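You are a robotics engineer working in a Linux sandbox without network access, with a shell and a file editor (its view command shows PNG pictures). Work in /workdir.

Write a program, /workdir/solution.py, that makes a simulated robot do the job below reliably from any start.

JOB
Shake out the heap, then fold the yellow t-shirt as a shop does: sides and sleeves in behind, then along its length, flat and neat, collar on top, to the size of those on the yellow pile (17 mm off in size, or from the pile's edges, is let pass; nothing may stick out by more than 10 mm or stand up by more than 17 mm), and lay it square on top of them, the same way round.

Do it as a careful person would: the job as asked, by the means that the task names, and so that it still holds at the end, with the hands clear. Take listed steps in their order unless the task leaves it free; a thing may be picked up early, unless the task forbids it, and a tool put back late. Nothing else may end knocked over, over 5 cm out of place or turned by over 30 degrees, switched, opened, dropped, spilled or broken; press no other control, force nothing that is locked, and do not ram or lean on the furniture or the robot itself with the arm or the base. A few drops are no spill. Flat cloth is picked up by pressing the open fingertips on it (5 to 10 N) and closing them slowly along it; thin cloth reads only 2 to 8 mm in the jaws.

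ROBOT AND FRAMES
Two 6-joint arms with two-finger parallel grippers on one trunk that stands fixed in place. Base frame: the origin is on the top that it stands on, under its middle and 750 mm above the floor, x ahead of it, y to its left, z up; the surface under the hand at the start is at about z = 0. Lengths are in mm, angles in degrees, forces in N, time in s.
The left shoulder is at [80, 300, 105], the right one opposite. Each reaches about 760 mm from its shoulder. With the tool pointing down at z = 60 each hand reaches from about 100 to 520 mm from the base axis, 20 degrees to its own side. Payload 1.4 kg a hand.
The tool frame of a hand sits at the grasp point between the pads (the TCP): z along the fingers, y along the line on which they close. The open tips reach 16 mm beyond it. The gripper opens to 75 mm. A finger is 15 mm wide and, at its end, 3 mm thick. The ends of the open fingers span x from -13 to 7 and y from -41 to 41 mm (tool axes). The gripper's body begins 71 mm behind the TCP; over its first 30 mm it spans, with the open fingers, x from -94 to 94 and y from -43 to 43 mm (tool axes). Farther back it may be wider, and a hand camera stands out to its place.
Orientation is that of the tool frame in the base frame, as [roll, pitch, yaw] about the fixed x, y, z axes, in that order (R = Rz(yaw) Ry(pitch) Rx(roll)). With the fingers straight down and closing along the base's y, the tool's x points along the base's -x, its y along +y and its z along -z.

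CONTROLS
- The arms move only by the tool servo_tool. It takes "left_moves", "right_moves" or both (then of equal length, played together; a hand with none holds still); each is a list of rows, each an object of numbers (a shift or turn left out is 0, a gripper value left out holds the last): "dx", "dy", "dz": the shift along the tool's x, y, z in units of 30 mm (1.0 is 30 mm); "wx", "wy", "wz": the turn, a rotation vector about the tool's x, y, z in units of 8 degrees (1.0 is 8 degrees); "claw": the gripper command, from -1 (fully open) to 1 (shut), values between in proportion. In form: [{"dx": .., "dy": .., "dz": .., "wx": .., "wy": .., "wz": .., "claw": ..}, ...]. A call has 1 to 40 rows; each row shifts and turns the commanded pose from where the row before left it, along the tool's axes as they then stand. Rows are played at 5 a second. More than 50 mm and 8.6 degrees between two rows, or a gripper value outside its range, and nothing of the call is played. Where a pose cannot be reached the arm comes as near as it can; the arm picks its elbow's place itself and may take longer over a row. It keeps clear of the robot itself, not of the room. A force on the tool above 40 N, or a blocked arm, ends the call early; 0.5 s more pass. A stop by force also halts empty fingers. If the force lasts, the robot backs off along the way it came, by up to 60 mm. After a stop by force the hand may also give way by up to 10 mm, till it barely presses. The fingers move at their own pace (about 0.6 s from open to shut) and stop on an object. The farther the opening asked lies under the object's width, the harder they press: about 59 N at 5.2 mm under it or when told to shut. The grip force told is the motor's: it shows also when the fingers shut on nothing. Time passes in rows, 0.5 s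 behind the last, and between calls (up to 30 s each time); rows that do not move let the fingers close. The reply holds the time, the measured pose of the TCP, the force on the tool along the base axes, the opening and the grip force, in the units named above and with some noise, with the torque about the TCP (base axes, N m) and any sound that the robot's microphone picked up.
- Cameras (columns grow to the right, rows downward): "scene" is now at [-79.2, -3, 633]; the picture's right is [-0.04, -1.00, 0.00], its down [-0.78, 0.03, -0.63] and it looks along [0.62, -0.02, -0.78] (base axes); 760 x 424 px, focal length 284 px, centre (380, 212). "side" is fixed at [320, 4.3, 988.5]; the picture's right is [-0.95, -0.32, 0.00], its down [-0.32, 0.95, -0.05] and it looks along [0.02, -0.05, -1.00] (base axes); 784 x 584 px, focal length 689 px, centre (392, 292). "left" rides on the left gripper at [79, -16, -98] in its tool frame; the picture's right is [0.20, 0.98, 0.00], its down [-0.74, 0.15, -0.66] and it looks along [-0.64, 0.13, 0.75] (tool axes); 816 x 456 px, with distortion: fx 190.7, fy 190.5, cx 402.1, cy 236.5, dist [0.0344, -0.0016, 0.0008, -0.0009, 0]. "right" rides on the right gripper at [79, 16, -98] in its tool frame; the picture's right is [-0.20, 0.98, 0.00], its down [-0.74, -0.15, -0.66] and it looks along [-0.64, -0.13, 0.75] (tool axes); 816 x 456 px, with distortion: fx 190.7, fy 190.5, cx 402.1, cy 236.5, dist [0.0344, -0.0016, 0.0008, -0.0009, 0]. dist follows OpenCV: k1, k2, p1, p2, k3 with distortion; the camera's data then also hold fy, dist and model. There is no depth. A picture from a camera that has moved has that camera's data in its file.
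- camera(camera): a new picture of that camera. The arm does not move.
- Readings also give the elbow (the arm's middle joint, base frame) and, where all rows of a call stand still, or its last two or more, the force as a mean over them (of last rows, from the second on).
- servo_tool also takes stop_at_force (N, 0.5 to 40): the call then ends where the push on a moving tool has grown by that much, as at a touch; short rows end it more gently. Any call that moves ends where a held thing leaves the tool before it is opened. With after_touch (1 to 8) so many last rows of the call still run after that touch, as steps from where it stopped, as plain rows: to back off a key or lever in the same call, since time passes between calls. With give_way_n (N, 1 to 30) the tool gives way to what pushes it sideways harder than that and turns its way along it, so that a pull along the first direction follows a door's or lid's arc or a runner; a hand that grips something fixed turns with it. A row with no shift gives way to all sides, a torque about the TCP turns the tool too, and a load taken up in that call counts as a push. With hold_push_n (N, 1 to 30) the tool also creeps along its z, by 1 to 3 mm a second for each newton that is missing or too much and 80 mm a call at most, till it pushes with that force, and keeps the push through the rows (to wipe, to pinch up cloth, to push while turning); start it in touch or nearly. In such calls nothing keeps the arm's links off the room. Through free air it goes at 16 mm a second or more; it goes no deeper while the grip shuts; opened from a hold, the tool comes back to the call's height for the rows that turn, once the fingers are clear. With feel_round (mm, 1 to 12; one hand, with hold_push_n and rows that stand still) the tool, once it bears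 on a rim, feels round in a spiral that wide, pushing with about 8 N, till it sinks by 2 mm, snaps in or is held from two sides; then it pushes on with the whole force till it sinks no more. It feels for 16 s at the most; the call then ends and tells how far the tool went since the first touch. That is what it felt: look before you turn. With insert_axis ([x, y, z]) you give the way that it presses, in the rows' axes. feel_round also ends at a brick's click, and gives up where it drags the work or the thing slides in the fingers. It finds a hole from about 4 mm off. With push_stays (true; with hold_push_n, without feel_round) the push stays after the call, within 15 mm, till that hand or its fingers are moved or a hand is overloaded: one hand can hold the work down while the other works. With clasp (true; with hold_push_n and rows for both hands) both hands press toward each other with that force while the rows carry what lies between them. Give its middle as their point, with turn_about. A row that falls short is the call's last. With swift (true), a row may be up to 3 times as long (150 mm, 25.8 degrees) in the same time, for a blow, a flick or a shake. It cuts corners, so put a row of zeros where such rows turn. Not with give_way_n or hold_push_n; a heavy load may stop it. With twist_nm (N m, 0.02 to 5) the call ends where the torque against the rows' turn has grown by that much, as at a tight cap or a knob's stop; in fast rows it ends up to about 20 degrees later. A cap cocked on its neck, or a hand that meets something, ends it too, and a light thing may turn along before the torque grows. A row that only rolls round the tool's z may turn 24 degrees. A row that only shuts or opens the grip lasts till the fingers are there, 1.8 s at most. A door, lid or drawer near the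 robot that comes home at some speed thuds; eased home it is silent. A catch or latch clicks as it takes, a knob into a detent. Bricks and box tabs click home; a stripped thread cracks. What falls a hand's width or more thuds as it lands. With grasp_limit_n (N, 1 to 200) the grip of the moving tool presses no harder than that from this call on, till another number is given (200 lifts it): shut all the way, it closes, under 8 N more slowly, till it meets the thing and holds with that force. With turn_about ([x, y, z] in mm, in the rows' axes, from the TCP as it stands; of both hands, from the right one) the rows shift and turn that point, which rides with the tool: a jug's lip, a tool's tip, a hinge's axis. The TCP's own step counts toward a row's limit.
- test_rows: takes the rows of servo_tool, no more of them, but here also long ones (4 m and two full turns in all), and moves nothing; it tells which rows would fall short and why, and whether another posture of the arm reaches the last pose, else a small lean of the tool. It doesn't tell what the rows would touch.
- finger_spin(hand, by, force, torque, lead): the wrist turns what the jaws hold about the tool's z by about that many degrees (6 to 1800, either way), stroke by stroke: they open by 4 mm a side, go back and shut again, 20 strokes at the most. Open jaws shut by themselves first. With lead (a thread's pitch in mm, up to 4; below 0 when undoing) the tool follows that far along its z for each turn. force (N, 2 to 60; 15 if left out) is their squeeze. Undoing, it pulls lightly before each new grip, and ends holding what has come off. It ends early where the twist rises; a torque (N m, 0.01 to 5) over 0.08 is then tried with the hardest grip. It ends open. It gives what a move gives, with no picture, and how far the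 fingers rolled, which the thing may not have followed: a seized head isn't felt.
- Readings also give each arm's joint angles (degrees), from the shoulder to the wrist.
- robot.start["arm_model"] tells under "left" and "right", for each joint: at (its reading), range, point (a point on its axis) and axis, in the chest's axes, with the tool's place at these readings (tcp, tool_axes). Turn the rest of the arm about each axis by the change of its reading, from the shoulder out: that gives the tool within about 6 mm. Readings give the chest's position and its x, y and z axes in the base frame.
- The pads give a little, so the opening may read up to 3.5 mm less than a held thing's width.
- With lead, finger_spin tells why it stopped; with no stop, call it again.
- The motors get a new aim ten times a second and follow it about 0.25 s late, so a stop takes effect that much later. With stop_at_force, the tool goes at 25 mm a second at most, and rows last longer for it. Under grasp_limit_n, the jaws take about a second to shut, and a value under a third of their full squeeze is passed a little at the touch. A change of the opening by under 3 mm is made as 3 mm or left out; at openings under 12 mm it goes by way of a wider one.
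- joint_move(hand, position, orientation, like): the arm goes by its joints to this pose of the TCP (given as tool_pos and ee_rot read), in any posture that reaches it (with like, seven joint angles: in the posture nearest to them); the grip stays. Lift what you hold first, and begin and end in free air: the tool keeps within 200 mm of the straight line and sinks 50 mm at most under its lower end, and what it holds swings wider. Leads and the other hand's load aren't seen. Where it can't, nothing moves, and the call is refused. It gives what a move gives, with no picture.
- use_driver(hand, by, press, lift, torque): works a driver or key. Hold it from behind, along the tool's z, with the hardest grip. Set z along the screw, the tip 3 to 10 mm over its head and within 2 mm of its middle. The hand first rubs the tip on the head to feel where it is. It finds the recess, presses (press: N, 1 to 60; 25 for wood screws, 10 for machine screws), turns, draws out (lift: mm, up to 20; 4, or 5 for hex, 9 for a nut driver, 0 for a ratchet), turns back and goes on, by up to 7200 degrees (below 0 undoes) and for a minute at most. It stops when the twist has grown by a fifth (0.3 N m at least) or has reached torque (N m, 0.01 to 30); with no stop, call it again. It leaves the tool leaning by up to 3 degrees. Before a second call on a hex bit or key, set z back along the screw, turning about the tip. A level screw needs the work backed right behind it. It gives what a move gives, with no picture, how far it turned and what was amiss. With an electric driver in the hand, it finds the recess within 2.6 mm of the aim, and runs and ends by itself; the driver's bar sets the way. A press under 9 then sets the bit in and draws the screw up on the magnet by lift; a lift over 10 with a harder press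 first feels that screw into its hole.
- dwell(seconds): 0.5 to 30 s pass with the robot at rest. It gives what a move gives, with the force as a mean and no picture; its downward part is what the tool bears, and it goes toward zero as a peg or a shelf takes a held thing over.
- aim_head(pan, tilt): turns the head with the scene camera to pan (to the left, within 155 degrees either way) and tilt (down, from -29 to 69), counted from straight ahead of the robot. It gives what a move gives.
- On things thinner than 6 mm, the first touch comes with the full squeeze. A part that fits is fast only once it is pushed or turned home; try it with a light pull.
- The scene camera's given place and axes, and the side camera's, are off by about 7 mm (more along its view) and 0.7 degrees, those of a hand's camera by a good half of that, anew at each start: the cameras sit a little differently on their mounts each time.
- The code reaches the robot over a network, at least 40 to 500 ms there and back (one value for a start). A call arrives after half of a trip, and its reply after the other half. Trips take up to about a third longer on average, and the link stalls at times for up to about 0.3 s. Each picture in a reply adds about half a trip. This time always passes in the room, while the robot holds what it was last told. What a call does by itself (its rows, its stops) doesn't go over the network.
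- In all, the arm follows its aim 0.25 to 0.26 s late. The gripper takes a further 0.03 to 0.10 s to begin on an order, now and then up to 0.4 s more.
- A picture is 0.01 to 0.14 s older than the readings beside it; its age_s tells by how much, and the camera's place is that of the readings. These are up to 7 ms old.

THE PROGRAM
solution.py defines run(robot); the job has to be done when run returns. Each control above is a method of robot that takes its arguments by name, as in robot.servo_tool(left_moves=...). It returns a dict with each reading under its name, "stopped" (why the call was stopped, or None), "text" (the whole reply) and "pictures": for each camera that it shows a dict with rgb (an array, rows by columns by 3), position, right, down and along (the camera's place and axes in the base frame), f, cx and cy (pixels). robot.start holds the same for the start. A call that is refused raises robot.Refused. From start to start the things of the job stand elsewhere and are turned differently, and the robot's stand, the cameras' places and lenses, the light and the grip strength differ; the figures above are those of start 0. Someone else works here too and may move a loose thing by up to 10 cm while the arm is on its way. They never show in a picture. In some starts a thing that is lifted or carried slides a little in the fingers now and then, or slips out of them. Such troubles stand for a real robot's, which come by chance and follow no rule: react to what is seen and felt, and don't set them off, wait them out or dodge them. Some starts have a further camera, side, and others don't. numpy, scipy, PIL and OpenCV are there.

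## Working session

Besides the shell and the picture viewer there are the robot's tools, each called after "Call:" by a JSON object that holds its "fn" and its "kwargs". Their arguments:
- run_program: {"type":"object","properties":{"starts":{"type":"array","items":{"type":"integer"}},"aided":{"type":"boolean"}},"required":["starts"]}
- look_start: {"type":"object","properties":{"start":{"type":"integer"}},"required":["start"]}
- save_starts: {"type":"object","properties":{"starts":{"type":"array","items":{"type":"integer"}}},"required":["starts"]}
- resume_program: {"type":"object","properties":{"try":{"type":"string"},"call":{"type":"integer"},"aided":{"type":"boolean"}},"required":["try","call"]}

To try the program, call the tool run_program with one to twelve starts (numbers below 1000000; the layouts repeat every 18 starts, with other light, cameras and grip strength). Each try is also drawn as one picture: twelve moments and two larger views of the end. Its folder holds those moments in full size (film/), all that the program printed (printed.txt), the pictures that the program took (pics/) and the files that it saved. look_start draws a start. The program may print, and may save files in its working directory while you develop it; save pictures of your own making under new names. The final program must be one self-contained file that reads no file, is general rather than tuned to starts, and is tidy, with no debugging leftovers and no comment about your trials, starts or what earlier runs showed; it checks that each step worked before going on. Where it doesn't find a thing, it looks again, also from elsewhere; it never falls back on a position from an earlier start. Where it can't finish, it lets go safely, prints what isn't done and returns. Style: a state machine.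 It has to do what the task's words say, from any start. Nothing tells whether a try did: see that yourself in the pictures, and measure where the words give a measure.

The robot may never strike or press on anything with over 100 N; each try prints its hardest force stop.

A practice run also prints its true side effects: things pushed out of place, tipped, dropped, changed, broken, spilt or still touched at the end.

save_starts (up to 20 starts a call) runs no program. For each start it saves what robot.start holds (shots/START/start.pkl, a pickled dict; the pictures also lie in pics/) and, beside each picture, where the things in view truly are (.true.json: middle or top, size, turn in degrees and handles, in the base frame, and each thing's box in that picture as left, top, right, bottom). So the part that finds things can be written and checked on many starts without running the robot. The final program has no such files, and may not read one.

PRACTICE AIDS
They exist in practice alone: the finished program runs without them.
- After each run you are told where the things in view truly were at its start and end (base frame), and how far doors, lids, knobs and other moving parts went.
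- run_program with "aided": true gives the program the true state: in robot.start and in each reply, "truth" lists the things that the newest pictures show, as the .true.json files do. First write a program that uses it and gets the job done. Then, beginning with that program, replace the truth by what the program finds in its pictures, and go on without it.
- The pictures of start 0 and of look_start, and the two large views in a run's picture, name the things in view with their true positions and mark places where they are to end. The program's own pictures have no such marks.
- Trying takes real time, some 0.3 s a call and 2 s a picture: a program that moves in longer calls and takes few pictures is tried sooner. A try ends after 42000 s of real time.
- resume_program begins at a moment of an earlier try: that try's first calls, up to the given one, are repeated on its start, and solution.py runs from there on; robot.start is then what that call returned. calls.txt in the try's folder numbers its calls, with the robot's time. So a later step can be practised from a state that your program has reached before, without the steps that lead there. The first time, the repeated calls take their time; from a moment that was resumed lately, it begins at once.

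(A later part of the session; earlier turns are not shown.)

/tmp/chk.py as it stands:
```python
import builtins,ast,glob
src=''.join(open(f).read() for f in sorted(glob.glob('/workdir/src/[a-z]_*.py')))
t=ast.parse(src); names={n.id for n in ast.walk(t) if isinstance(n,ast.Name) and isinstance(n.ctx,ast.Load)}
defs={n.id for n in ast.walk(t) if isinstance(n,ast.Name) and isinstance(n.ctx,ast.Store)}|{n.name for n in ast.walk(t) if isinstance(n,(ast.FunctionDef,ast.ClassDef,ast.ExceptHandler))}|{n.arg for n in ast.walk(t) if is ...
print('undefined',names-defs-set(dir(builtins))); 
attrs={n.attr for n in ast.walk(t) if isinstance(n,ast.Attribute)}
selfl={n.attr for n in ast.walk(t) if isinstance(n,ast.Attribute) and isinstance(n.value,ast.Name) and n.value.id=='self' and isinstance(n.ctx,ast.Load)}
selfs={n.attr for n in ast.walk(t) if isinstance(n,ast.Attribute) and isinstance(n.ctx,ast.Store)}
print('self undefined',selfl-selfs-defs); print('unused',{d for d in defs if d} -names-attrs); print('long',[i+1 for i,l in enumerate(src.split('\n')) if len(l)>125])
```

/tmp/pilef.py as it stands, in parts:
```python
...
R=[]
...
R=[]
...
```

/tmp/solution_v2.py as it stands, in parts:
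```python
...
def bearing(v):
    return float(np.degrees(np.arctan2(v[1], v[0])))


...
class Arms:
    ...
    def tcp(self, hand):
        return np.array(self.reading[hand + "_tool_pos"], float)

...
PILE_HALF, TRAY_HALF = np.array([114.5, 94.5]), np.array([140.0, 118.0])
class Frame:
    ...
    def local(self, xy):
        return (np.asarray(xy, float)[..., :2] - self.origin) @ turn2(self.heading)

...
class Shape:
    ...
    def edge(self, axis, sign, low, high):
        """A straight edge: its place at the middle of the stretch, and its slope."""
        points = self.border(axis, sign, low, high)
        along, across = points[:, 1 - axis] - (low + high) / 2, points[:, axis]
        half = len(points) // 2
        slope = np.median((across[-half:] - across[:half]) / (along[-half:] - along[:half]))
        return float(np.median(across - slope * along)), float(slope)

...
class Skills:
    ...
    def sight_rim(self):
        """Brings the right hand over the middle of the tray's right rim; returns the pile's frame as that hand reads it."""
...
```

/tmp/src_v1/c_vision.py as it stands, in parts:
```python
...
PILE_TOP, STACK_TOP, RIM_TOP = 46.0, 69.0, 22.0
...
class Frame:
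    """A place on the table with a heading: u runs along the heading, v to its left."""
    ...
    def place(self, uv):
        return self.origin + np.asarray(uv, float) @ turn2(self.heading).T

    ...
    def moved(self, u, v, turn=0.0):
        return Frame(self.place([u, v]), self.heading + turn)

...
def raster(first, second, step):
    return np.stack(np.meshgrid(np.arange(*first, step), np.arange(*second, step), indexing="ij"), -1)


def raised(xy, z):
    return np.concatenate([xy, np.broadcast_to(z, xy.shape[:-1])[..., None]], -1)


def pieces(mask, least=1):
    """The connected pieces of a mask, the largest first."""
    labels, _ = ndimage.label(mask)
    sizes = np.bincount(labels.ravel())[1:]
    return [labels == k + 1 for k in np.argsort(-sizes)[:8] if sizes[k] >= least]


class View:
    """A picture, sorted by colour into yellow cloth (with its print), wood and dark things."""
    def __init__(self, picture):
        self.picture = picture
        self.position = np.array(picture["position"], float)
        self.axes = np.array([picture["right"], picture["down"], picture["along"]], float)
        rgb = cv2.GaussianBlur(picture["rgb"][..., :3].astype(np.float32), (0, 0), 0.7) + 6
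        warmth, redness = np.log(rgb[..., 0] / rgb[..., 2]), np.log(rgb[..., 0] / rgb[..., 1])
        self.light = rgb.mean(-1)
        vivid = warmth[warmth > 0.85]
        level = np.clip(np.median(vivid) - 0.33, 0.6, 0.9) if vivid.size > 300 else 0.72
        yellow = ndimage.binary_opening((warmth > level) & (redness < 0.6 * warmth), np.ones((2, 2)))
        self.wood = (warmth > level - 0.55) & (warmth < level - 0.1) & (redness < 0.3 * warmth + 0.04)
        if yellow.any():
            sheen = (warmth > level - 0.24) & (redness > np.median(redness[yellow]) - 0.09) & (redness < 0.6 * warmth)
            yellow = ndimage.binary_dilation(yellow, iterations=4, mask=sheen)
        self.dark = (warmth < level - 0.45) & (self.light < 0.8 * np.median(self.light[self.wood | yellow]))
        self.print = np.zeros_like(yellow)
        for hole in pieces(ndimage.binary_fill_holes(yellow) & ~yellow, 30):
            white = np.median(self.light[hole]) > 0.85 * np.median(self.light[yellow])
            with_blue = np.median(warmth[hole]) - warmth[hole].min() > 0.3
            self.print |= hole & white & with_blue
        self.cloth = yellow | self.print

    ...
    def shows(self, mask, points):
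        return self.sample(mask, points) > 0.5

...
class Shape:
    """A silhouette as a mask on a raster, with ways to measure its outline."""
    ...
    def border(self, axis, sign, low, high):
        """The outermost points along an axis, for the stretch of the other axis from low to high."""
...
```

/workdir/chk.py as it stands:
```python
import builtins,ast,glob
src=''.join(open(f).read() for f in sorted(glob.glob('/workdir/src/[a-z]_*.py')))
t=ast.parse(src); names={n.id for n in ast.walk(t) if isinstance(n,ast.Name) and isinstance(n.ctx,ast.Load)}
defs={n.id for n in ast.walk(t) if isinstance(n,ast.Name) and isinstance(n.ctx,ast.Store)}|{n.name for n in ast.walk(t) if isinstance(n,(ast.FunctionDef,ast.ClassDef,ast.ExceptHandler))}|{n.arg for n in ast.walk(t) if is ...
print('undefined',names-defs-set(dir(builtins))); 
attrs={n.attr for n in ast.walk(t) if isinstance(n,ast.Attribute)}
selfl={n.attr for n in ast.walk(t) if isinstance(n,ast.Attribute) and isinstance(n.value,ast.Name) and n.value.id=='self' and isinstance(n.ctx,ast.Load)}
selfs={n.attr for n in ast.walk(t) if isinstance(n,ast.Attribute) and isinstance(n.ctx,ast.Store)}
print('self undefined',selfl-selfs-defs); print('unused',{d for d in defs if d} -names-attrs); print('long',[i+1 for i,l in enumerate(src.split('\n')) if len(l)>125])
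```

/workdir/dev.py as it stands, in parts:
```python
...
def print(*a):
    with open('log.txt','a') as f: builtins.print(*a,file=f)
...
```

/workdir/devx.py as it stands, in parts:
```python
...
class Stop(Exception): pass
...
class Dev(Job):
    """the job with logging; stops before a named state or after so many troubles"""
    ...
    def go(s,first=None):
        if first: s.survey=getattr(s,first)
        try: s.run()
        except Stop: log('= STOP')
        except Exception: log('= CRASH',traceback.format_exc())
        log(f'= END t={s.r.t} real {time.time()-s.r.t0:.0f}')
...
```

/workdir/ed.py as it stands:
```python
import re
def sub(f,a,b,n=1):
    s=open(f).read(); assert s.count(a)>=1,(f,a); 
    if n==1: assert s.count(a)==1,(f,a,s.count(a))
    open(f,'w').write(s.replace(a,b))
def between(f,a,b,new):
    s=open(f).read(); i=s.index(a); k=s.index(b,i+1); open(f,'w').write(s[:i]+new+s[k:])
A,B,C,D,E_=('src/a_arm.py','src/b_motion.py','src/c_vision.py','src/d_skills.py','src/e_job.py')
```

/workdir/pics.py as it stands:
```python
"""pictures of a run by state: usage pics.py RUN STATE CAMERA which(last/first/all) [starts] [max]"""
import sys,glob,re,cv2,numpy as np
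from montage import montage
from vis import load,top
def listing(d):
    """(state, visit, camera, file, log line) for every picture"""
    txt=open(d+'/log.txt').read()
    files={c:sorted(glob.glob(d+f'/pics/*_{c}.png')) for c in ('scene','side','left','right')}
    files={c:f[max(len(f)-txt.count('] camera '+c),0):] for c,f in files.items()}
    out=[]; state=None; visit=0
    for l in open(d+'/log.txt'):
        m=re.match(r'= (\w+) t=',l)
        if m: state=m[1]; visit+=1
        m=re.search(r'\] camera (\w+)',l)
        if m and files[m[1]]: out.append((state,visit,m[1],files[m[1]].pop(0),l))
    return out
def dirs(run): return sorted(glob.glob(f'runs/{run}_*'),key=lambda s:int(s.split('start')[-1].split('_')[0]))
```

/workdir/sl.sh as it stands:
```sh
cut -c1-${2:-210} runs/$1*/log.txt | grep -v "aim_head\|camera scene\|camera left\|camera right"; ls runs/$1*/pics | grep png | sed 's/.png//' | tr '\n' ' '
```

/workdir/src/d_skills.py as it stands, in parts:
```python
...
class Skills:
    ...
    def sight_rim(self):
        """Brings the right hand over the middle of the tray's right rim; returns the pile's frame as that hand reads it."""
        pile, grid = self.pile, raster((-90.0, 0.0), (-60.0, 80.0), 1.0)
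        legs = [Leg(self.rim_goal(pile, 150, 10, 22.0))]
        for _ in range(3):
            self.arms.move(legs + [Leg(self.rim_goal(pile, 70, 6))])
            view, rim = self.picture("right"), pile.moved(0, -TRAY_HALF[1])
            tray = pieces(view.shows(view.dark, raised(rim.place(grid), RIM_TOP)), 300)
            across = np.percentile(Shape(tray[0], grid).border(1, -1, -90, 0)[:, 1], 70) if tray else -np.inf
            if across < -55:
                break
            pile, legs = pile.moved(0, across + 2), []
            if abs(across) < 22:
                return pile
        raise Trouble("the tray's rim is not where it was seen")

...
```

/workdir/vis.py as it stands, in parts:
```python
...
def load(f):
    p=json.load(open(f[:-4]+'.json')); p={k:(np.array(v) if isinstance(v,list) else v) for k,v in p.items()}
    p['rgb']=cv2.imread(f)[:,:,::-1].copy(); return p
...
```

View /workdir/v/a.png

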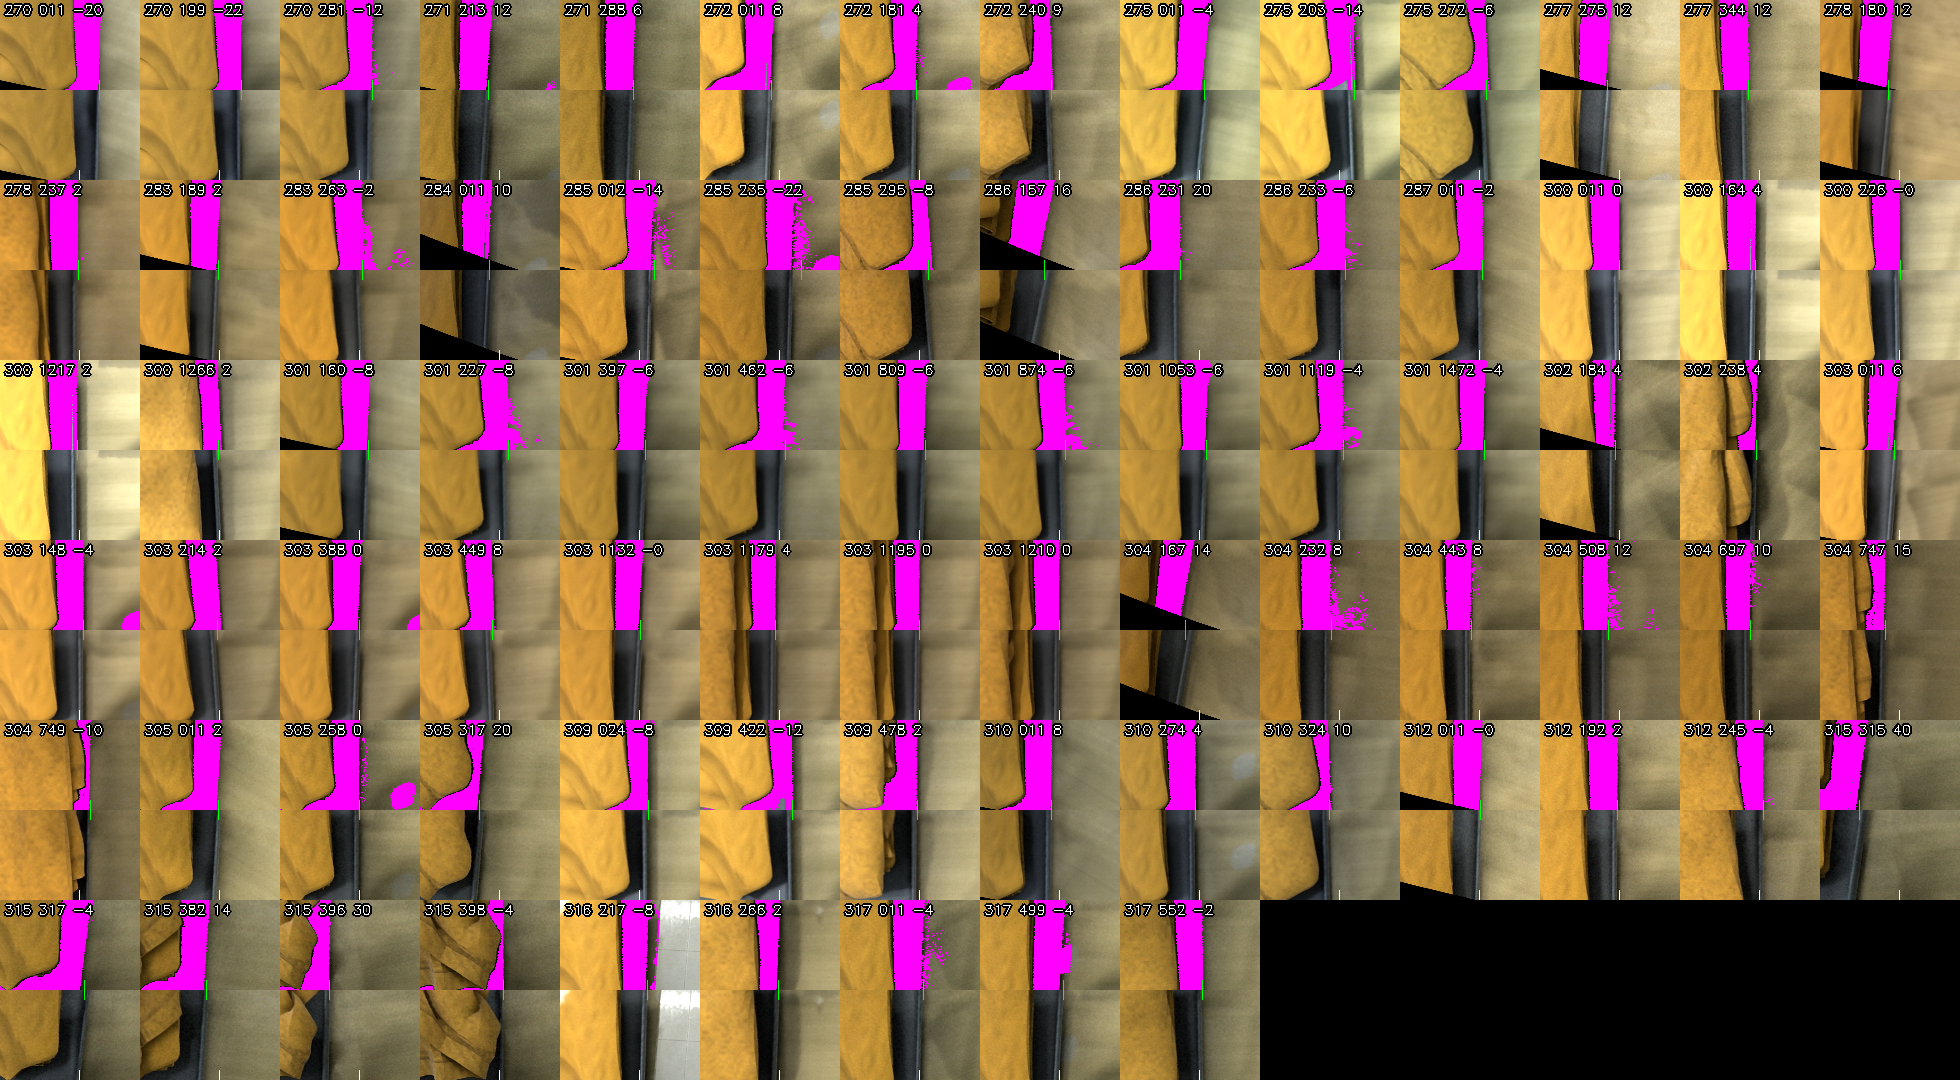

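```bash
cd /workdir && sed -n 135,175p src/c_vision.py; cat > /tmp/rim2.py <<'E'
import sys; sys.path.insert(0,'/workdir')
from pics import *
import json,pickle,os
exec(open('/tmp/solution_v2.py').read())
from scipy.stats import theilslopes
AT=np.array([[-0.20,0.98,0],[-0.74,-0.15,-0.66],[-0.64,-0.13,0.75]])
rows=[]
for d in sorted(glob.glob('runs/06[1-9]_*')+glob.glob('runs/07*')):
    L=open(d+'/log.txt').read().split('\n') if os.path.exists(d+'/log.txt') else []
    ks=[k for k,l in enumerate(L) if ' camera right' in l]
    fs=sorted(glob.glob(d+'/pics/*_right.png'),key=lambda f:int(f.split('/')[-1].split('_')[0])); fs=[f for f in fs if '/000_' not in f]
    if L and len(ks)!=len(fs): continue
    for n,f in enumerate(fs):
        j=json.load(open(f[:-3]+'json')); AB=np.array([j['right'],j['down'],j['along']])
        U,_,V=np.linalg.svd(AB.T@AT); R=U@V; tcp=np.array(j['position'])-R@[79,16,-98]
        if not(62<tcp[2]<78 and tcp[1]<-290): continue
        v=View(load(f)); rim=Frame(tcp,bearing(R[:2,1])-90).moved(0,6)
        grid=raster((-90.,0.),(-60.,80.),1.); P=raised(rim.place(grid),RIM_TOP)
        tray=pieces(v.shows(v.dark,P),300)
        if not tray: continue
        b=Shape(tray[0],grid).border(1,-1,-90,0); old=np.percentile(b[:,1],70)
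        tray=pieces(ndimage.binary_opening(v.shows(v.dark,P),np.ones((9,3))),300)
        if not tray: print('none',f); continue
        b=Shape(tray[0],grid).border(1,-1,-60,0); s,c=np.polyfit(*b.T,1); 
        zs=[]
        for l in L[ks[n]+1:ks[n]+9] if L else []:
            m=re.search(r'\| r(\d+) \[(-?\d+),(-?\d+),(-?\d+)\] e\[(-?\d+),(-?\d+),(-?\d+)\].*F(\[.*?\]) g([\d.]+)',l)
            if not m: break
            zs.append((int(m[4]),float(m[9]),int(m[6])))
            if float(m[9])<15: break
        rows.append((c-old,f"{d[5:8]} {d[-3:]} {f.split('/')[-1][:-10]} old {old:.0f} new {c:.0f} slope {np.degrees(s):.0f} {zs}"))
for dlt,t in sorted(rows): print(f"{dlt:5.1f}",t.replace(', ',','))
E
python /tmp/rim2.py > /tmp/rim2.txt; wc -l /tmp/rim2.txt; head -32 /tmp/rim2.txt; echo; tail -14 /tmp/rim2.txt; echo; grep -E "\[\((3[2-9]|[45][0-9])," /tmp/rim2.txt; grep none /tmp/rim2.txt; grep -oE ",[0-9.]+,-?[0-9]+\)\]" /tmp/rim2.txt | cut -d, -f2 | sort -n | uniq -c | tr '\n' ' '
```

```text
        self.print_area = len(self.marks) * self.step ** 2

    def extent(self, axis):
        return self.points[:, axis].min(), self.points[:, axis].max()

    def tip(self, way, depth=4.0):
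        """The point that lies farthest in a direction."""
        along = self.points @ unit(way)
        outer = self.points[along > along.max() - depth]
        middle = outer[np.argmin(np.linalg.norm(outer - np.median(outer, 0), axis=1))]
        return middle + (along.max() - middle @ unit(way)) * unit(way)

    def core(self):
        """The middle of the part that lies deepest inside."""
        depth = ndimage.distance_transform_edt(np.pad(self.mask, 1))[1:-1, 1:-1]
        return self.grid[pieces(depth > 0.6 * depth.max())[0]].mean(0)

    def inward(self, point, reach=45.0):
        """The direction from a point of the outline into the cloth near it."""
        return unit(self.points[np.linalg.norm(self.points - point, axis=1) < reach].mean(0) - point)

    def border(self, axis, sign, low, high):
        """The outermost points along an axis, for the stretch of the other axis from low to high."""
        mask, grid = (self.mask, self.grid) if axis == 1 else (self.mask.T, self.grid.swapaxes(0, 1))
        mask, grid = (mask[:, ::-1], grid[:, ::-1]) if sign > 0 else (mask, grid)
        lines = np.flatnonzero(mask.any(1) & (grid[:, 0, 1 - axis] >= low) & (grid[:, 0, 1 - axis] <= high))
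        if len(lines) < 3:
            raise Trouble("an edge is not where it was expected")
        return grid[lines, mask[lines].argmax(1)] + sign * self.step / 2 * np.eye(2)[axis]

    def edge(self, axis, sign, low, high):
        """A straight edge: its place at the middle of the stretch, and its slope."""
        points = self.border(axis, sign, low, high)
        along, across = points[:, 1 - axis] - (low + high) / 2, points[:, axis]
        half = len(points) // 2
        slope = np.median((across[-half:] - across[:half]) / (along[-half:] - along[:half]))
        return float(np.median(across - slope * along)), float(slope)

    def width(self, low, high):
        return self.edge(1, 1, low, high)[0] - self.edge(1, -1, low, high)[0]

198 /tmp/rim2.txt
-19.8 072 268 257 old -12 new -32 slope -42 [(70,21.8,-8)]
-14.5 067 226 525 old 2 new -12 slope -13 [(44,22.4,4),(50,22.4,1),(44,22.4,3),(51,22.3,1),(45,22.6,-4),(52,22.4,6)]
-14.5 067 226 513 old 2 new -13 slope -13 [(20,21.2,2),(20,9.4,1)]
-13.7 067 226 511 old 22 new 8 slope -12 [(63,21.2,24)]
-13.1 072 268 259 old 6 new -8 slope -44 [(27,21.8,-2),(25,9.7,2)]
-12.6 067 226 523 old 22 new 10 slope -11 [(63,22.3,24)]
-12.3 067 226 549 old 15 new 3 slope -11 [(22,21.4,16),(20,7.3,3)]
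-12.2 072 268 159 old -14 new -27 slope -11 [(56,21.7,-8),(80,21.4,3),(26,21.4,-7),(27,6.5,3)]
-11.2 067 226 484 old 2 new -9 slope -10 [(44,22.3,2),(51,22.3,2),(45,22.3,2),(54,22.3,0),(45,22.4,-5),(53,22.3,5)]
-11.2 068 232 171 old 12 new 1 slope -12 [(30,21.9,9),(27,6.0,2)]
-11.0 067 232 170 old -0 new -12 slope -10 [(50,22.3,1),(58,22.3,1),(51,22.3,3),(60,22.3,1),(52,22.5,-4),(58,22.3,4)]
-11.0 067 226 482 old 24 new 13 slope -10 [(62,22.3,24)]
-10.7 067 232 168 old 24 new 13 slope -10 [(70,22.3,26)]
-10.5 073 286 157 old 16 new 5 slope -11 [(28,21.6,10),(27,6.1,1)]
-10.1 067 232 248 old 6 new -5 slope -10 [(30,22.1,-3),(26,6.4,-1)]
 -9.5 074 315 317 old -4 new -14 slope -10 []
 -9.3 067 226 455 old 20 new 10 slope -9 [(21,22.4,21),(20,7.5,3)]
 -9.3 067 232 157 old 12 new 3 slope -9 [(28,21.6,8),(26,6.4,0)]
 -9.2 067 226 464 old 20 new 11 slope -8 [(21,22.3,20),(20,8.2,3)]
 -9.2 067 226 473 old 20 new 10 slope -8 [(21,21.8,23),(20,8.5,3)]
 -9.2 074 304 167 old 14 new 5 slope -10 []
 -8.9 074 315 315 old 40 new 32 slope -8 []
 -8.6 067 226 559 old 2 new -6 slope -8 [(23,22.4,4),(21,7.7,3)]
 -8.5 067 226 437 old 18 new 9 slope -8 [(22,22.3,19),(20,7.7,2)]
 -7.9 067 223 138 old 4 new -4 slope -8 [(27,21.1,2),(23,7.7,2)]
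 -7.9 067 232 257 old 0 new -7 slope -8 [(28,22.3,-2),(27,5.5,-2)]
 -7.6 067 223 224 old -2 new -9 slope -7 [(26,22.0,-3),(26,6.6,4)]
 -7.3 067 232 238 old 22 new 14 slope -7 [(30,22.3,20),(26,4.8,-2)]
 -6.8 067 226 428 old 14 new 8 slope -7 [(22,21.8,17),(22,7.0,3)]
 -6.8 065 212 257 old 14 new 7 slope -7 [(24,21.1,1),(22,8.1,-2)]
 -6.8 067 226 446 old 16 new 10 slope -6 [(22,22.3,19),(19,7.8,4)]
 -6.7 069 249 203 old 18 new 12 slope -6 [(27,21.3,21),(24,6.6,2)]

  1.5 072 269 283 old 14 new 15 slope 1 [(28,22.2,15),(26,4.6,4)]
  1.5 073 275 272 old -6 new -5 slope 3 [(30,22.4,-3),(27,5.2,3)]
  1.5 072 263 249 old -6 new -5 slope 9 [(27,21.4,-1),(26,6.1,5)]
  1.6 073 272 240 old 9 new 10 slope 3 [(28,22.4,10),(25,7.3,4)]
  1.6 074 303 214 old 2 new 4 slope 4 []
  1.7 072 256 265 old -4 new -3 slope 1 [(27,22.4,-1),(26,5.6,7)]
  1.7 067 216 501 old -2 new -1 slope 2 [(26,21.8,4),(23,6.8,7)]
  1.7 074 301 874 old -6 new -4 slope 3 []
  1.8 067 229 219 old -12 new -10 slope 4 [(34,22.1,-11),(51,22.1,1),(28,22.1,5),(27,6.7,6)]
  1.9 065 213 328 old -4 new -3 slope 4 [(28,20.2,2),(26,5.8,0)]
  1.9 067 217 490 old 4 new 6 slope 3 [(26,22.5,11),(25,7.1,7)]
  2.6 073 285 295 old -8 new -6 slope 5 [(29,21.7,-5),(27,6.3,7)]
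  3.1 073 283 263 old -2 new 1 slope 9 [(28,22.1,-1),(27,5.1,5)]
  3.1 072 265 241 old 14 new 17 slope 6 [(28,21.6,16),(26,5.6,4)]

-14.5 067 226 525 old 2 new -12 slope -13 [(44,22.4,4),(50,22.4,1),(44,22.4,3),(51,22.3,1),(45,22.6,-4),(52,22.4,6)]
-12.2 072 268 159 old -14 new -27 slope -11 [(56,21.7,-8),(80,21.4,3),(26,21.4,-7),(27,6.5,3)]
-11.2 067 226 484 old 2 new -9 slope -10 [(44,22.3,2),(51,22.3,2),(45,22.3,2),(54,22.3,0),(45,22.4,-5),(53,22.3,5)]
-11.0 067 232 170 old -0 new -12 slope -10 [(50,22.3,1),(58,22.3,1),(51,22.3,3),(60,22.3,1),(52,22.5,-4),(58,22.3,4)]
 -1.3 072 268 246 old -16 new -18 slope -1 [(54,21.7,-16),(66,21.8,-1),(29,21.8,-8),(25,7.6,2)]
 -0.8 068 232 184 old -6 new -6 slope -2 [(52,22.3,4),(72,22.1,3),(28,22.1,-6),(27,4.4,2)]
 -0.8 072 257 259 old 8 new 7 slope -1 [(49,22.4,13),(68,22.3,0),(28,22.3,-7),(26,5.0,5)]
  0.0 067 233 011 old 6 new 6 slope 0 [(33,22.0,6),(36,0.0,6)]
  0.9 069 244 295 old -12 new -12 slope 1 [(47,22.3,-5),(71,22.3,2),(30,22.3,-5),(29,4.9,6)]
  1.0 073 285 235 old -22 new -21 slope -9 [(33,21.9,-19),(68,21.9,1),(29,21.9,5),(27,6.1,7)]
  1.4 069 242 223 old 6 new 7 slope 2 [(34,21.8,7),(67,21.8,1),(28,21.8,6),(24,6.7,5)]
  1.8 067 229 219 old -12 new -10 slope 4 [(34,22.1,-11),(51,22.1,1),(28,22.1,5),(27,6.7,6)]
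      1 0.0       1 3.0       1 3.4       1 3.9       1 4.0       1 4.4       1 4.5       2 4.6       1 4.7       3 4.8       3 4.9       3 5.0       1 5.1       1 5.2       2 5.3       3 5.5       5 5.6       1 5.8       4 5.9       8 6.0       8 6.1       9 6.2       3 6.3       7 6.4       5 6.5       8 6.6       4 6.7       3 6.8       2 6.9      10 7.0       3 7.1       4 7.2       4 7.3       1 7.4       1 7.5       1 7.6       4 7.7       3 7.8       1 8.0       1 8.1       1 8.2       1 8.5       1 8.7       1 9.4       1 9.7       1 21.2       1 21.4       1 21.6       1 21.8       1 22.1       5 22.3       1 22.4 
```

```bash
cd /workdir && python - <<'E'
exec(open('/workdir/ed.py').read())
sub(D,'''            tray = pieces(view.shows(view.dark, raised(rim.place(grid), RIM_TOP)), 300)
            across = np.percentile(Shape(tray[0], grid).border(1, -1, -90, 0)[:, 1], 70) if tray else -np.inf
''','''            dark = view.shows(view.dark, raised(rim.place(grid), RIM_TOP))
            tray = pieces(ndimage.binary_opening(dark, np.ones((9, 3))), 300)
            behind, slope = Shape(tray[0], grid).edge(1, -1, -64, 0) if tray else (-np.inf, 0.0)
            across = behind + 32 * np.clip(slope, -0.25, 0.25)
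''')
E
python build.py && python chk.py; (OMP_NUM_THREADS=1 timeout 200 python dry5.py plain 2>&1 | tail -4 | cut -c1-200) ; cp solution.py /tmp/solution_v2.py
python - <<'E'
import sys,pickle; sys.path.insert(0,'/workdir')
from pics import *
exec(open('/tmp/solution_v2.py').read())
out=[]
for f,tcp,o,h in pickle.load(open('/tmp/rims.pkl','rb')):
    class S(Skills):
        def __init__(s): s.pile=Frame(o,h).moved(0,TRAY_HALF[1]); s.arms=type('A',(),{'move':lambda *a:None})()
        def rim_goal(s,*a): return {}
        def picture(s,c): return View(load(f))
    s=S()
    try: out.append(round(s.pile.local(s.sight_rim().origin)[1]-2))
    except Trouble as e: out.append(str(e))
print(out)
E
cat > solution.py <<'E'
exec(open('/workdir/devx.py').read())
_log=log
T0=time.time()
def log(*a):
    _log(*a)
    if time.time()-T0>6300 and str(a[0]).startswith(' #'): raise Stop()
@guarded
def run(robot):
    j=Dev(robot); j.limit=1e9; j.max_troubles=99; j.top=lambda: None; j.go()
E
```

```text
1647 lines; longest 124
undefined {'I', 'log'}
self undefined set()
unused {'Job', '_', 'run'}
long [1083, 1334, 1413, 1481, 1596]
sight 24.3s
stack 19.8s
pats 24.2s STRAIN 0.50 [right 5/8 [476, -229, 77, 0, 0, 11] slack 3 body 64]
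above 6.2s
[-22, -23, -12, 8, 4, 4, 2, 10, -11, -19, -6, 8, 11, 6, 1, -2, 2, 7, -17, -19, -5, 5, 20, -6, -2, 0, 3, 1, 3, 3, -11, -6, -10, -6, -9, -4, -11, -2, -6, 4, 2, 0, -3, 4, -2, 8, -5, 3, 0, 1, 5, 10, 8, 12, 8, 14, -11, -2, 0, 15, -8, -13, 2, 7, 4, 12, -3, 1, -3, 32, -12, 10, 29, -3, -9, 0, -4, 1, -2]
```

```bash
cd /workdir && tail -qn1 runs/073_*/log.txt | tr '\n' ';'; rm -f /workdir/slots/t0; cat > solution.py <<'E'
exec(open('/workdir/devx.py').read())
_log=log
T0=time.time()
try:
    with open('/workdir/slots/t0','x') as _f: _f.write(str(T0))
except OSError:
    try: T0=float(open('/workdir/slots/t0').read())
    except (OSError,ValueError): pass
def log(*a):
    _log(*a)
    if time.time()-T0>6300 and str(a[0]).startswith(' #'): raise Stop()
@guarded
def run(robot):
    j=Dev(robot); j.limit=1e9; j.max_troubles=99; j.top=lambda: None; j.go()
E
python -c "exec(open('solution.py').read()); print('ok')"; rm -f /workdir/slots/t0
```

```text
= END t=495.7 real 7826;= END t=544.9 real 9413;= END t=423.1 real 7051;= END t=490.1 real 7768;= END t=707.2 real 10368;= END t=432.4 real 6742;= END t=365.7 real 7637;= END t=485.2 real 7672;= END t=340.6 real 8435;= END t=616.8 real 9560;= END t=422.8 real 6678;= END t=371.3 real 8925;ok
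```

Call:
{"fn": "run_program", "kwargs": {"starts": [318,319,320,321,322]}}

```text
start 318: the program ran to its end; ended at 496 s after 276 calls; force stops 0; side effects: rs tray was pushed out of place; rs tee is still touched; picture: runs/075_start318/film.png
truly, at the start (base frame, mm): yellow t-shirt middle [409.0, 231.0, 33.0], its own corners (two of the hem, then the upper outer ends) [[415.0, 255.0, 1.0], [429.0, 205.0, 2.0], [477.0, 169.0, 1.0], [344.0, 253.0, 1.0]], the middle of its top edge [423.0, 208.0, 69.0], 18% lying open; folded yellow t-shirt middle [370.0, -207.0, 35.0], turned 85.0 degrees; folded yellow t-shirt middle [369.0, -198.0, 14.0], turned 84.0 degrees; stock tray middle [370.0, -204.0, 11.0], turned 85.0 degrees
truly, at the end (base frame, mm): yellow t-shirt middle [422.0, -27.0, 436.0], its own corners (two of the hem, then the upper outer ends) [[420.0, 126.0, 436.0], [387.0, -90.0, 375.0], [489.0, -154.0, 393.0], [424.0, 16.0, 294.0]], the middle of its top edge [398.0, -128.0, 462.0], 17% lying open
fold_length: the sides are not folded in as they should be

start 319: the program ran to its end; ended at 536 s after 227 calls; force stops 0; side effects: rs tee is still touched; picture: runs/075_start319/film.png
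truly, at the start (base frame, mm): yellow t-shirt middle [319.0, -73.0, 33.0], its own corners (two of the hem, then the upper outer ends) [[336.0, -55.0, 1.0], [323.0, -105.0, 2.0], [345.0, -160.0, 1.0], [274.0, -20.0, 1.0]], the middle of its top edge [319.0, -99.0, 69.0], 18% lying open; folded yellow t-shirt middle [309.0, -438.0, 35.0], turned 102.0 degrees; folded yellow t-shirt middle [305.0, -438.0, 14.0], turned 100.0 degrees; stock tray middle [308.0, -435.0, 11.0], turned 101.0 degrees
truly, at the end (base frame, mm): yellow t-shirt middle [423.0, 2.0, 422.0], its own corners (two of the hem, then the upper outer ends) [[410.0, 142.0, 459.0], [425.0, 156.0, 272.0], [400.0, -158.0, 307.0], [454.0, 17.0, 335.0]], the middle of its top edge [415.0, -140.0, 485.0], 15% lying open
fold_length: the fingers hold too little

start 320: the program ran to its end; ended at 427 s after 239 calls; force stops 0; side effects: rs tray was pushed out of place; rs tee is still touched; picture: runs/075_start320/film.png
truly, at the start (base frame, mm): yellow t-shirt middle [216.0, 92.0, 33.0], its own corners (two of the hem, then the upper outer ends) [[210.0, 117.0, 1.0], [246.0, 79.0, 2.0], [305.0, 69.0, 1.0], [148.0, 82.0, 1.0]], the middle of its top edge [239.0, 78.0, 69.0], 18% lying open; folded yellow t-shirt middle [516.0, -195.0, 35.0], turned 126.0 degrees; folded yellow t-shirt middle [508.0, -186.0, 14.0], turned 125.0 degrees; stock tray middle [514.0, -193.0, 11.0], turned 126.0 degrees
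truly, at the end (base frame, mm): yellow t-shirt middle [411.0, 15.0, 378.0], its own corners (two of the hem, then the upper outer ends) [[412.0, -117.0, 461.0], [428.0, -3.0, 267.0], [386.0, 122.0, 497.0], [420.0, -66.0, 176.0]], the middle of its top edge [405.0, 138.0, 331.0], 17% lying open

start 321: the program ran to its end; ended at 509 s after 258 calls; force stops 0; side effects: rs tray was pushed out of place; rs tee is still touched; picture: runs/075_start321/film.png
truly, at the start (base frame, mm): yellow t-shirt middle [335.0, 71.0, 33.0], its own corners (two of the hem, then the upper outer ends) [[356.0, 85.0, 1.0], [331.0, 39.0, 2.0], [340.0, -20.0, 1.0], [303.0, 132.0, 1.0]], the middle of its top edge [328.0, 45.0, 69.0], 18% lying open; folded yellow t-shirt middle [286.0, -261.0, 35.0], turned 74.0 degrees; folded yellow t-shirt middle [287.0, -254.0, 14.0], turned 72.0 degrees; stock tray middle [286.0, -258.0, 11.0], turned 73.0 degrees
truly, at the end (base frame, mm): yellow t-shirt middle [353.0, 16.0, 8.0], its own corners (two of the hem, then the upper outer ends) [[141.0, -44.0, 20.0], [134.0, 14.0, 23.0], [485.0, 44.0, 12.0], [471.0, 47.0, 27.0]], the middle of its top edge [530.0, 23.0, -23.0], 45% lying open; folded yellow t-shirt middle [296.0, -394.0, 14.0], turned 88.0 degrees; stock tray middle [297.0, -398.0, 11.0], turned 89.0 degrees; folded yellow t-shirt middle [297.0, -401.0, 35.0], turned 89.0 degrees

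start 322: the program ran to its end; ended at 483 s after 239 calls; force stops 0; side effects: none; picture: runs/075_start322/film.png
truly, at the start (base frame, mm): yellow t-shirt middle [390.0, -102.0, 33.0], its own corners (two of the hem, then the upper outer ends) [[402.0, -80.0, 1.0], [402.0, -132.0, 2.0], [437.0, -180.0, 1.0], [334.0, -62.0, 1.0]], the middle of its top edge [397.0, -128.0, 69.0], 18% lying open; folded yellow t-shirt middle [321.0, -454.0, 35.0], turned 114.0 degrees; folded yellow t-shirt middle [318.0, -448.0, 14.0], turned 112.0 degrees; stock tray middle [320.0, -451.0, 11.0], turned 113.0 degrees
truly, at the end (base frame, mm): yellow t-shirt middle [343.0, -431.0, 57.0], its own corners (two of the hem, then the upper outer ends) [[299.0, -538.0, 49.0], [243.0, -394.0, 51.0], [334.0, -502.0, 66.0], [321.0, -469.0, 59.0]], the middle of its top edge [234.0, -484.0, 40.0], 30% lying open; folded yellow t-shirt middle [341.0, -431.0, 35.0], turned 117.0 degrees; folded yellow t-shirt middle [337.0, -422.0, 14.0], turned 116.0 degrees; stock tray middle [337.0, -429.0, 11.0], turned 119.0 degrees
done: the shirt lies folded on the pile
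```

```bash
cd /workdir; for d in runs/075_*; do echo "== $d"; grep "^= " $d/log.txt | grep -v "^=   hang area" | cut -c1-170 | sed 's/ #[0-9]*$//' | tr '\n' '|' | sed 's/= //g; s/  */ /g'; echo; done
```

```text
== runs/075_start318
survey t=0|park_tray t=5.0| tray [-2, -12] 3 twist 0|grab_heap t=22.8|hang t=36.4|hang t=61.3|stretch t=83.2|choose_regrip t=94.2|trade t=94.2|stretch t=111.4|choose_regrip t=120.0|trade t=120.0|stretch t=144.3|choose_regrip t=152.2|untwist t=152.2|hang t=154.1|stretch t=175.6|choose_regrip t=185.4|trade t=185.4|stretch t=208.3|choose_regrip t=219.6|lay_lower_edge t=219.6| lay from 212.0 430.0|take_hem t=226.3| hem half 150|spread t=240.9|check_spread t=252.4| spread [450, 165, 206, 210, 0] [135, 6]|fold_side t=253.7| cuff [354, 205]| crowding [1.8, 0.5]| side 1.0 [8, 7, 10, 8, 9, 10, 9, 9, 7, 8, 6, 7, 5, 6, 7, 6, 7, 8, 6, 7]| side 1.0 [-2, 2, 2, 3, 4, 4, 3, 3, 4, 5, 3, 4, 1, 3, 1, 2, 2, 1, -1, 0]| side 1.0 [-8, -4, -3, -3, -1, -1, 0, 0, -2, -1, 0, -2, -2, -3, -2, -4, -3, -5, -4, -6]|fold_side t=286.3| cuff [348, -205]| crowding [0.5]| retry the fingers hold too little| cuff [322, -223]| crowding [0.6]| side -1.0 [11, 6, -73, -76, -73, -72, -71, -73, -85, -85, -86, -86, -87, -87, -87, -87, -87, -87, -87, -87]|fold_length t=339.2| strip [446, 78, 3] [123, -11] [[76, -79], [78, -77], [77, -77], [73, -79]]|TROUBLE Spoilt the sides are not folded in as they should be | line ['take', 'hem_ends']|park_tray t=341.8|grab_heap t=344.9|hang t=360.0|hang t=384.7|stretch t=402.7|choose_regrip t=411.8|trade t=411.8|stretch t=434.2|choose_regrip t=446.0|trade t=446.0|stretch t=464.8|choose_regrip t=474.1|trade t=474.1|stretch t=492.3|STOP|END t=495.7 real 6313|
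== runs/075_start319
survey t=0|park_tray t=6.9|grab_heap t=11.9|hang t=34.7|hang t=64.1|stretch t=86.4|choose_regrip t=99.0|lay_lower_edge t=99.0| lay from 212.0 430.0|take_hem t=107.5| hem half 141|spread t=125.0|check_spread t=137.1| spread [435, 157, 242, 212, 0] [131, 10]|fold_side t=139.2| cuff [320, 243]| crowding [0.5]| side 1.0 [3, 5, 4, 4, 8, 8, 8, 11, 7, 8, 8, 8, 6, 7, 8, 10, 9, 10, 9, 5]| side 1.0 [-5, -3, -5, -3, -1, -3, -1, -1, -3, -1, -3, -2, -4, -5, -7, -5, -4, -6, -7, -14]|fold_side t=176.1| cuff [330, -205]| crowding [0.1]| side -1.0 [5, 5, 5, 3, 4, 0, 1, 4, 6, 5, 5, -86, -87, 8, 11, 13, 14, 15, 14, 9]| side -1.0 [5, 5, 3, 3, 2, 0, 1, 0, 1, 3, 0, -86, -87, 0, 1, 2, 3, 2, -2, -4]| side -1.0 [3, 1, -1, -1, -2, -4, -3, -3, -1, -2, -2, -86, -3, 0, -1, 2, 1, 2, -2, -4]|fold_length t=213.5| strip [426, 81, 1] [120, 4] [[77, -79], [82, -81], [81, -85], [80, -89]]| crowding [1.0, 1.4, 0.8]| retry the fingers hold too little| strip [430, 82, 1] [117, 5] [[76, -76], [83, -83], [83, -85], [80, -91]]| crowding [1.1, 1.0, 0.8]| retry the fingers hold too little| strip [430, 82, 1] [110, 7] [[77, -79], [85, -83], [84, -83], [81, -88]]| crowding [1.2, 1.2, 0.7]| retry the fingers hold too little|TROUBLE Trouble the fingers hold too little | line ['take', 'check_grip']|park_tray t=291.7|grab_heap t=295.5|hang t=324.3|hang t=353.1|stretch t=375.0|choose_regrip t=386.5|trade t=386.5|stretch t=413.7|choose_regrip t=422.0|trade t=422.0|stretch t=448.4|choose_regrip t=462.1|trade t=462.1|stretch t=488.4|choose_regrip t=502.0|untwist t=502.0|hang t=504.6|stretch t=530.4|STOP|END t=535.7 real 6307|
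== runs/075_start320
survey t=0|park_tray t=4.8| tray [-8, 1] 4 twist 0|grab_heap t=24.5|hang t=38.8|hang t=63.9|stretch t=81.0|choose_regrip t=92.2|trade t=92.2|stretch t=115.2|choose_regrip t=124.3|trade t=124.3|stretch t=143.6|choose_regrip t=153.1|untwist t=153.1|hang t=155.1|stretch t=177.5|choose_regrip t=186.3|untwist t=186.3|hang t=188.5|stretch t=211.0|choose_regrip t=220.6|untwist t=220.6|hang t=222.6|hang t=247.5|hang t=272.2|stretch t=295.1|choose_regrip t=304.5|untwist t=304.5|hang t=305.9|stretch t=323.1|choose_regrip t=334.8|trade t=334.8| retry a move was stopped|stretch t=371.0|choose_regrip t=379.6|untwist t=379.6|hang t=381.2|hang t=400.9|stretch t=423.6|STOP|END t=427.2 real 6311|
== runs/075_start321
survey t=0|park_tray t=6.1| tray [2, -7] 3 twist 0|grab_heap t=27.4|hang t=47.6|hang t=70.3|stretch t=95.0|choose_regrip t=106.5|trade t=106.5|stretch t=127.9|choose_regrip t=136.0|trade t=136.0|stretch t=157.5|choose_regrip t=168.2|trade t=168.2|stretch t=192.9|choose_regrip t=203.0|trade t=203.0|stretch t=224.7|choose_regrip t=235.3|trade t=235.3|stretch t=255.0|choose_regrip t=265.6|untwist t=265.6|hang t=268.0|stretch t=292.6|choose_regrip t=305.0|trade t=305.0|stretch t=325.7|choose_regrip t=336.4|trade t=336.4|stretch t=361.9|choose_regrip t=376.1|trade t=376.1|stretch t=400.9|choose_regrip t=413.6|lay_lower_edge t=413.6| lay from 190 370.25664157376605|take_hem t=420.9| hem half 146|spread t=442.5|check_spread t=454.5| spread [397, 162, 210, 244, 3] [140, 10]|fold_side t=456.3| cuff [350, 205]| crowding [2.1, 0.7, 0.3]| side 1.0 [16, 17, 16, 16, 17, 16, 17, 17, 16, 17, 17, -86, 15, 13, 13, 14, 15, 15, 11, 8]| side 1.0 [0, 4, 4, 6, 6, 8, 8, 8, 10, 8, 7, 8, 7, 6, 6, 4, 4, 2, -2, -2]| side 1.0 [-6, -4, -2, -1, 2, 1, 4, 3, 3, 3, 3, 3, 3, 1, 1, -1, -3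, -5, -10, -11]|fold_side t=485.2| cuff [326, -239]| crowding [1.1, 0.3]|STOP|END t=508.5 real 6339|
== runs/075_start322
survey t=0|park_tray t=6.1|grab_heap t=10.4|hang t=22.1|hang t=49.5|stretch t=74.0|choose_regrip t=87.2|trade t=87.2|stretch t=112.3|choose_regrip t=123.7|lay_lower_edge t=123.7| lay from 212.0 430.0|take_hem t=132.2| hem half 144|spread t=153.8|check_spread t=165.7| spread [444, 159, 246, 208, 4] [120, 10]|fold_side t=167.3| cuff [320, 241]| crowding [0.5]| side 1.0 [21, 22, 19, 19, 19, 19, 19, 16, 16, 16, 16, 13, 13, 13, 14, 14, 15, 15, 13, -3]| side 1.0 [10, 10, 10, 11, 12, 14, 12, 11, 10, 11, 10, 11, 10, 8, 9, 11, 12, 12, -20, -74]| side 1.0 [1, 3, 2, 4, 7, 6, 7, 6, 7, 6, 5, 5, 5, 2, 2, 6, -7, -38, -87, -87]| side 1.0 [1, 3, 5, 4, 4, 4, 5, 3, 5, 3, 2, 2, 2, 2, 0, -6, -29, -70, -87, -87]|fold_side t=192.6| cuff [332, -205]| crowding [0.0]| side -1.0 [-18, 5, 4, 3, 6, 5, 7, 6, 8, 2, -86, -86, -87, -87, -43, -1, 4, 3, 2, 1]| side -1.0 [-60, -2, -5, -4, 1, 2, 5, 4, 3, 2, -86, -86, -87, -87, 0, 2, 1, 3, 2, -8]| side -1.0 [-66, -7, -10, -9, -3, 0, 0, 1, 2, 2, -86, -86, -87, -1, 0, -1, 0, 0, -1, -26]|fold_length t=228.9| strip [434, 84, 2] [116, 14] [[76, -79], [85, -85], [88, -84], [87, -81]]| crowding [1.0, 1.2, 0.8]| retry the fingers hold too little| strip [434, 83, 3] [113, 13] [[75, -75], [84, -85], [86, -85], [84, -83]]| crowding [1.2, 1.5, 0.9]| retry the fingers hold too little| strip [433, 83, 3] [108, 13] [[76, -75], [84, -84], [86, -85], [84, -85]]| crowding [1.0, 1.5, 0.9]| corners [[363, 74], [359, -95]] across [63, -57]| corners [[361, 77], [368, -93]] across [63, -57]|flatten t=299.6|check_folded t=317.1| bundle [209, 179, 188] [373, 14] misfit [-14, -5] bulge 3|fetch_tray t=317.1| tray [-30, -5] 7 twist 0| tray [-5, 0] 0 twist -5|sight_pile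 t=351.4| felt right [10, -26] -4| felt right [11, -25] -5| felt left [11, -20] 1| felt left [9, -19] 2|stack t=392.9| fold end [-104, 66]| fold end [-105, -69]| across [62, -70]| laid None|flatten_stack t=430.1| top None| top None|check_stack t=456.9| stacked bare [226, 182] print [-31, 0] over [[3, 4], [6, 5]] bulge 4| truly None|return_tray t=464.6| tray [11, 21] 3 twist -5|END t=482.3 real 4452|
```

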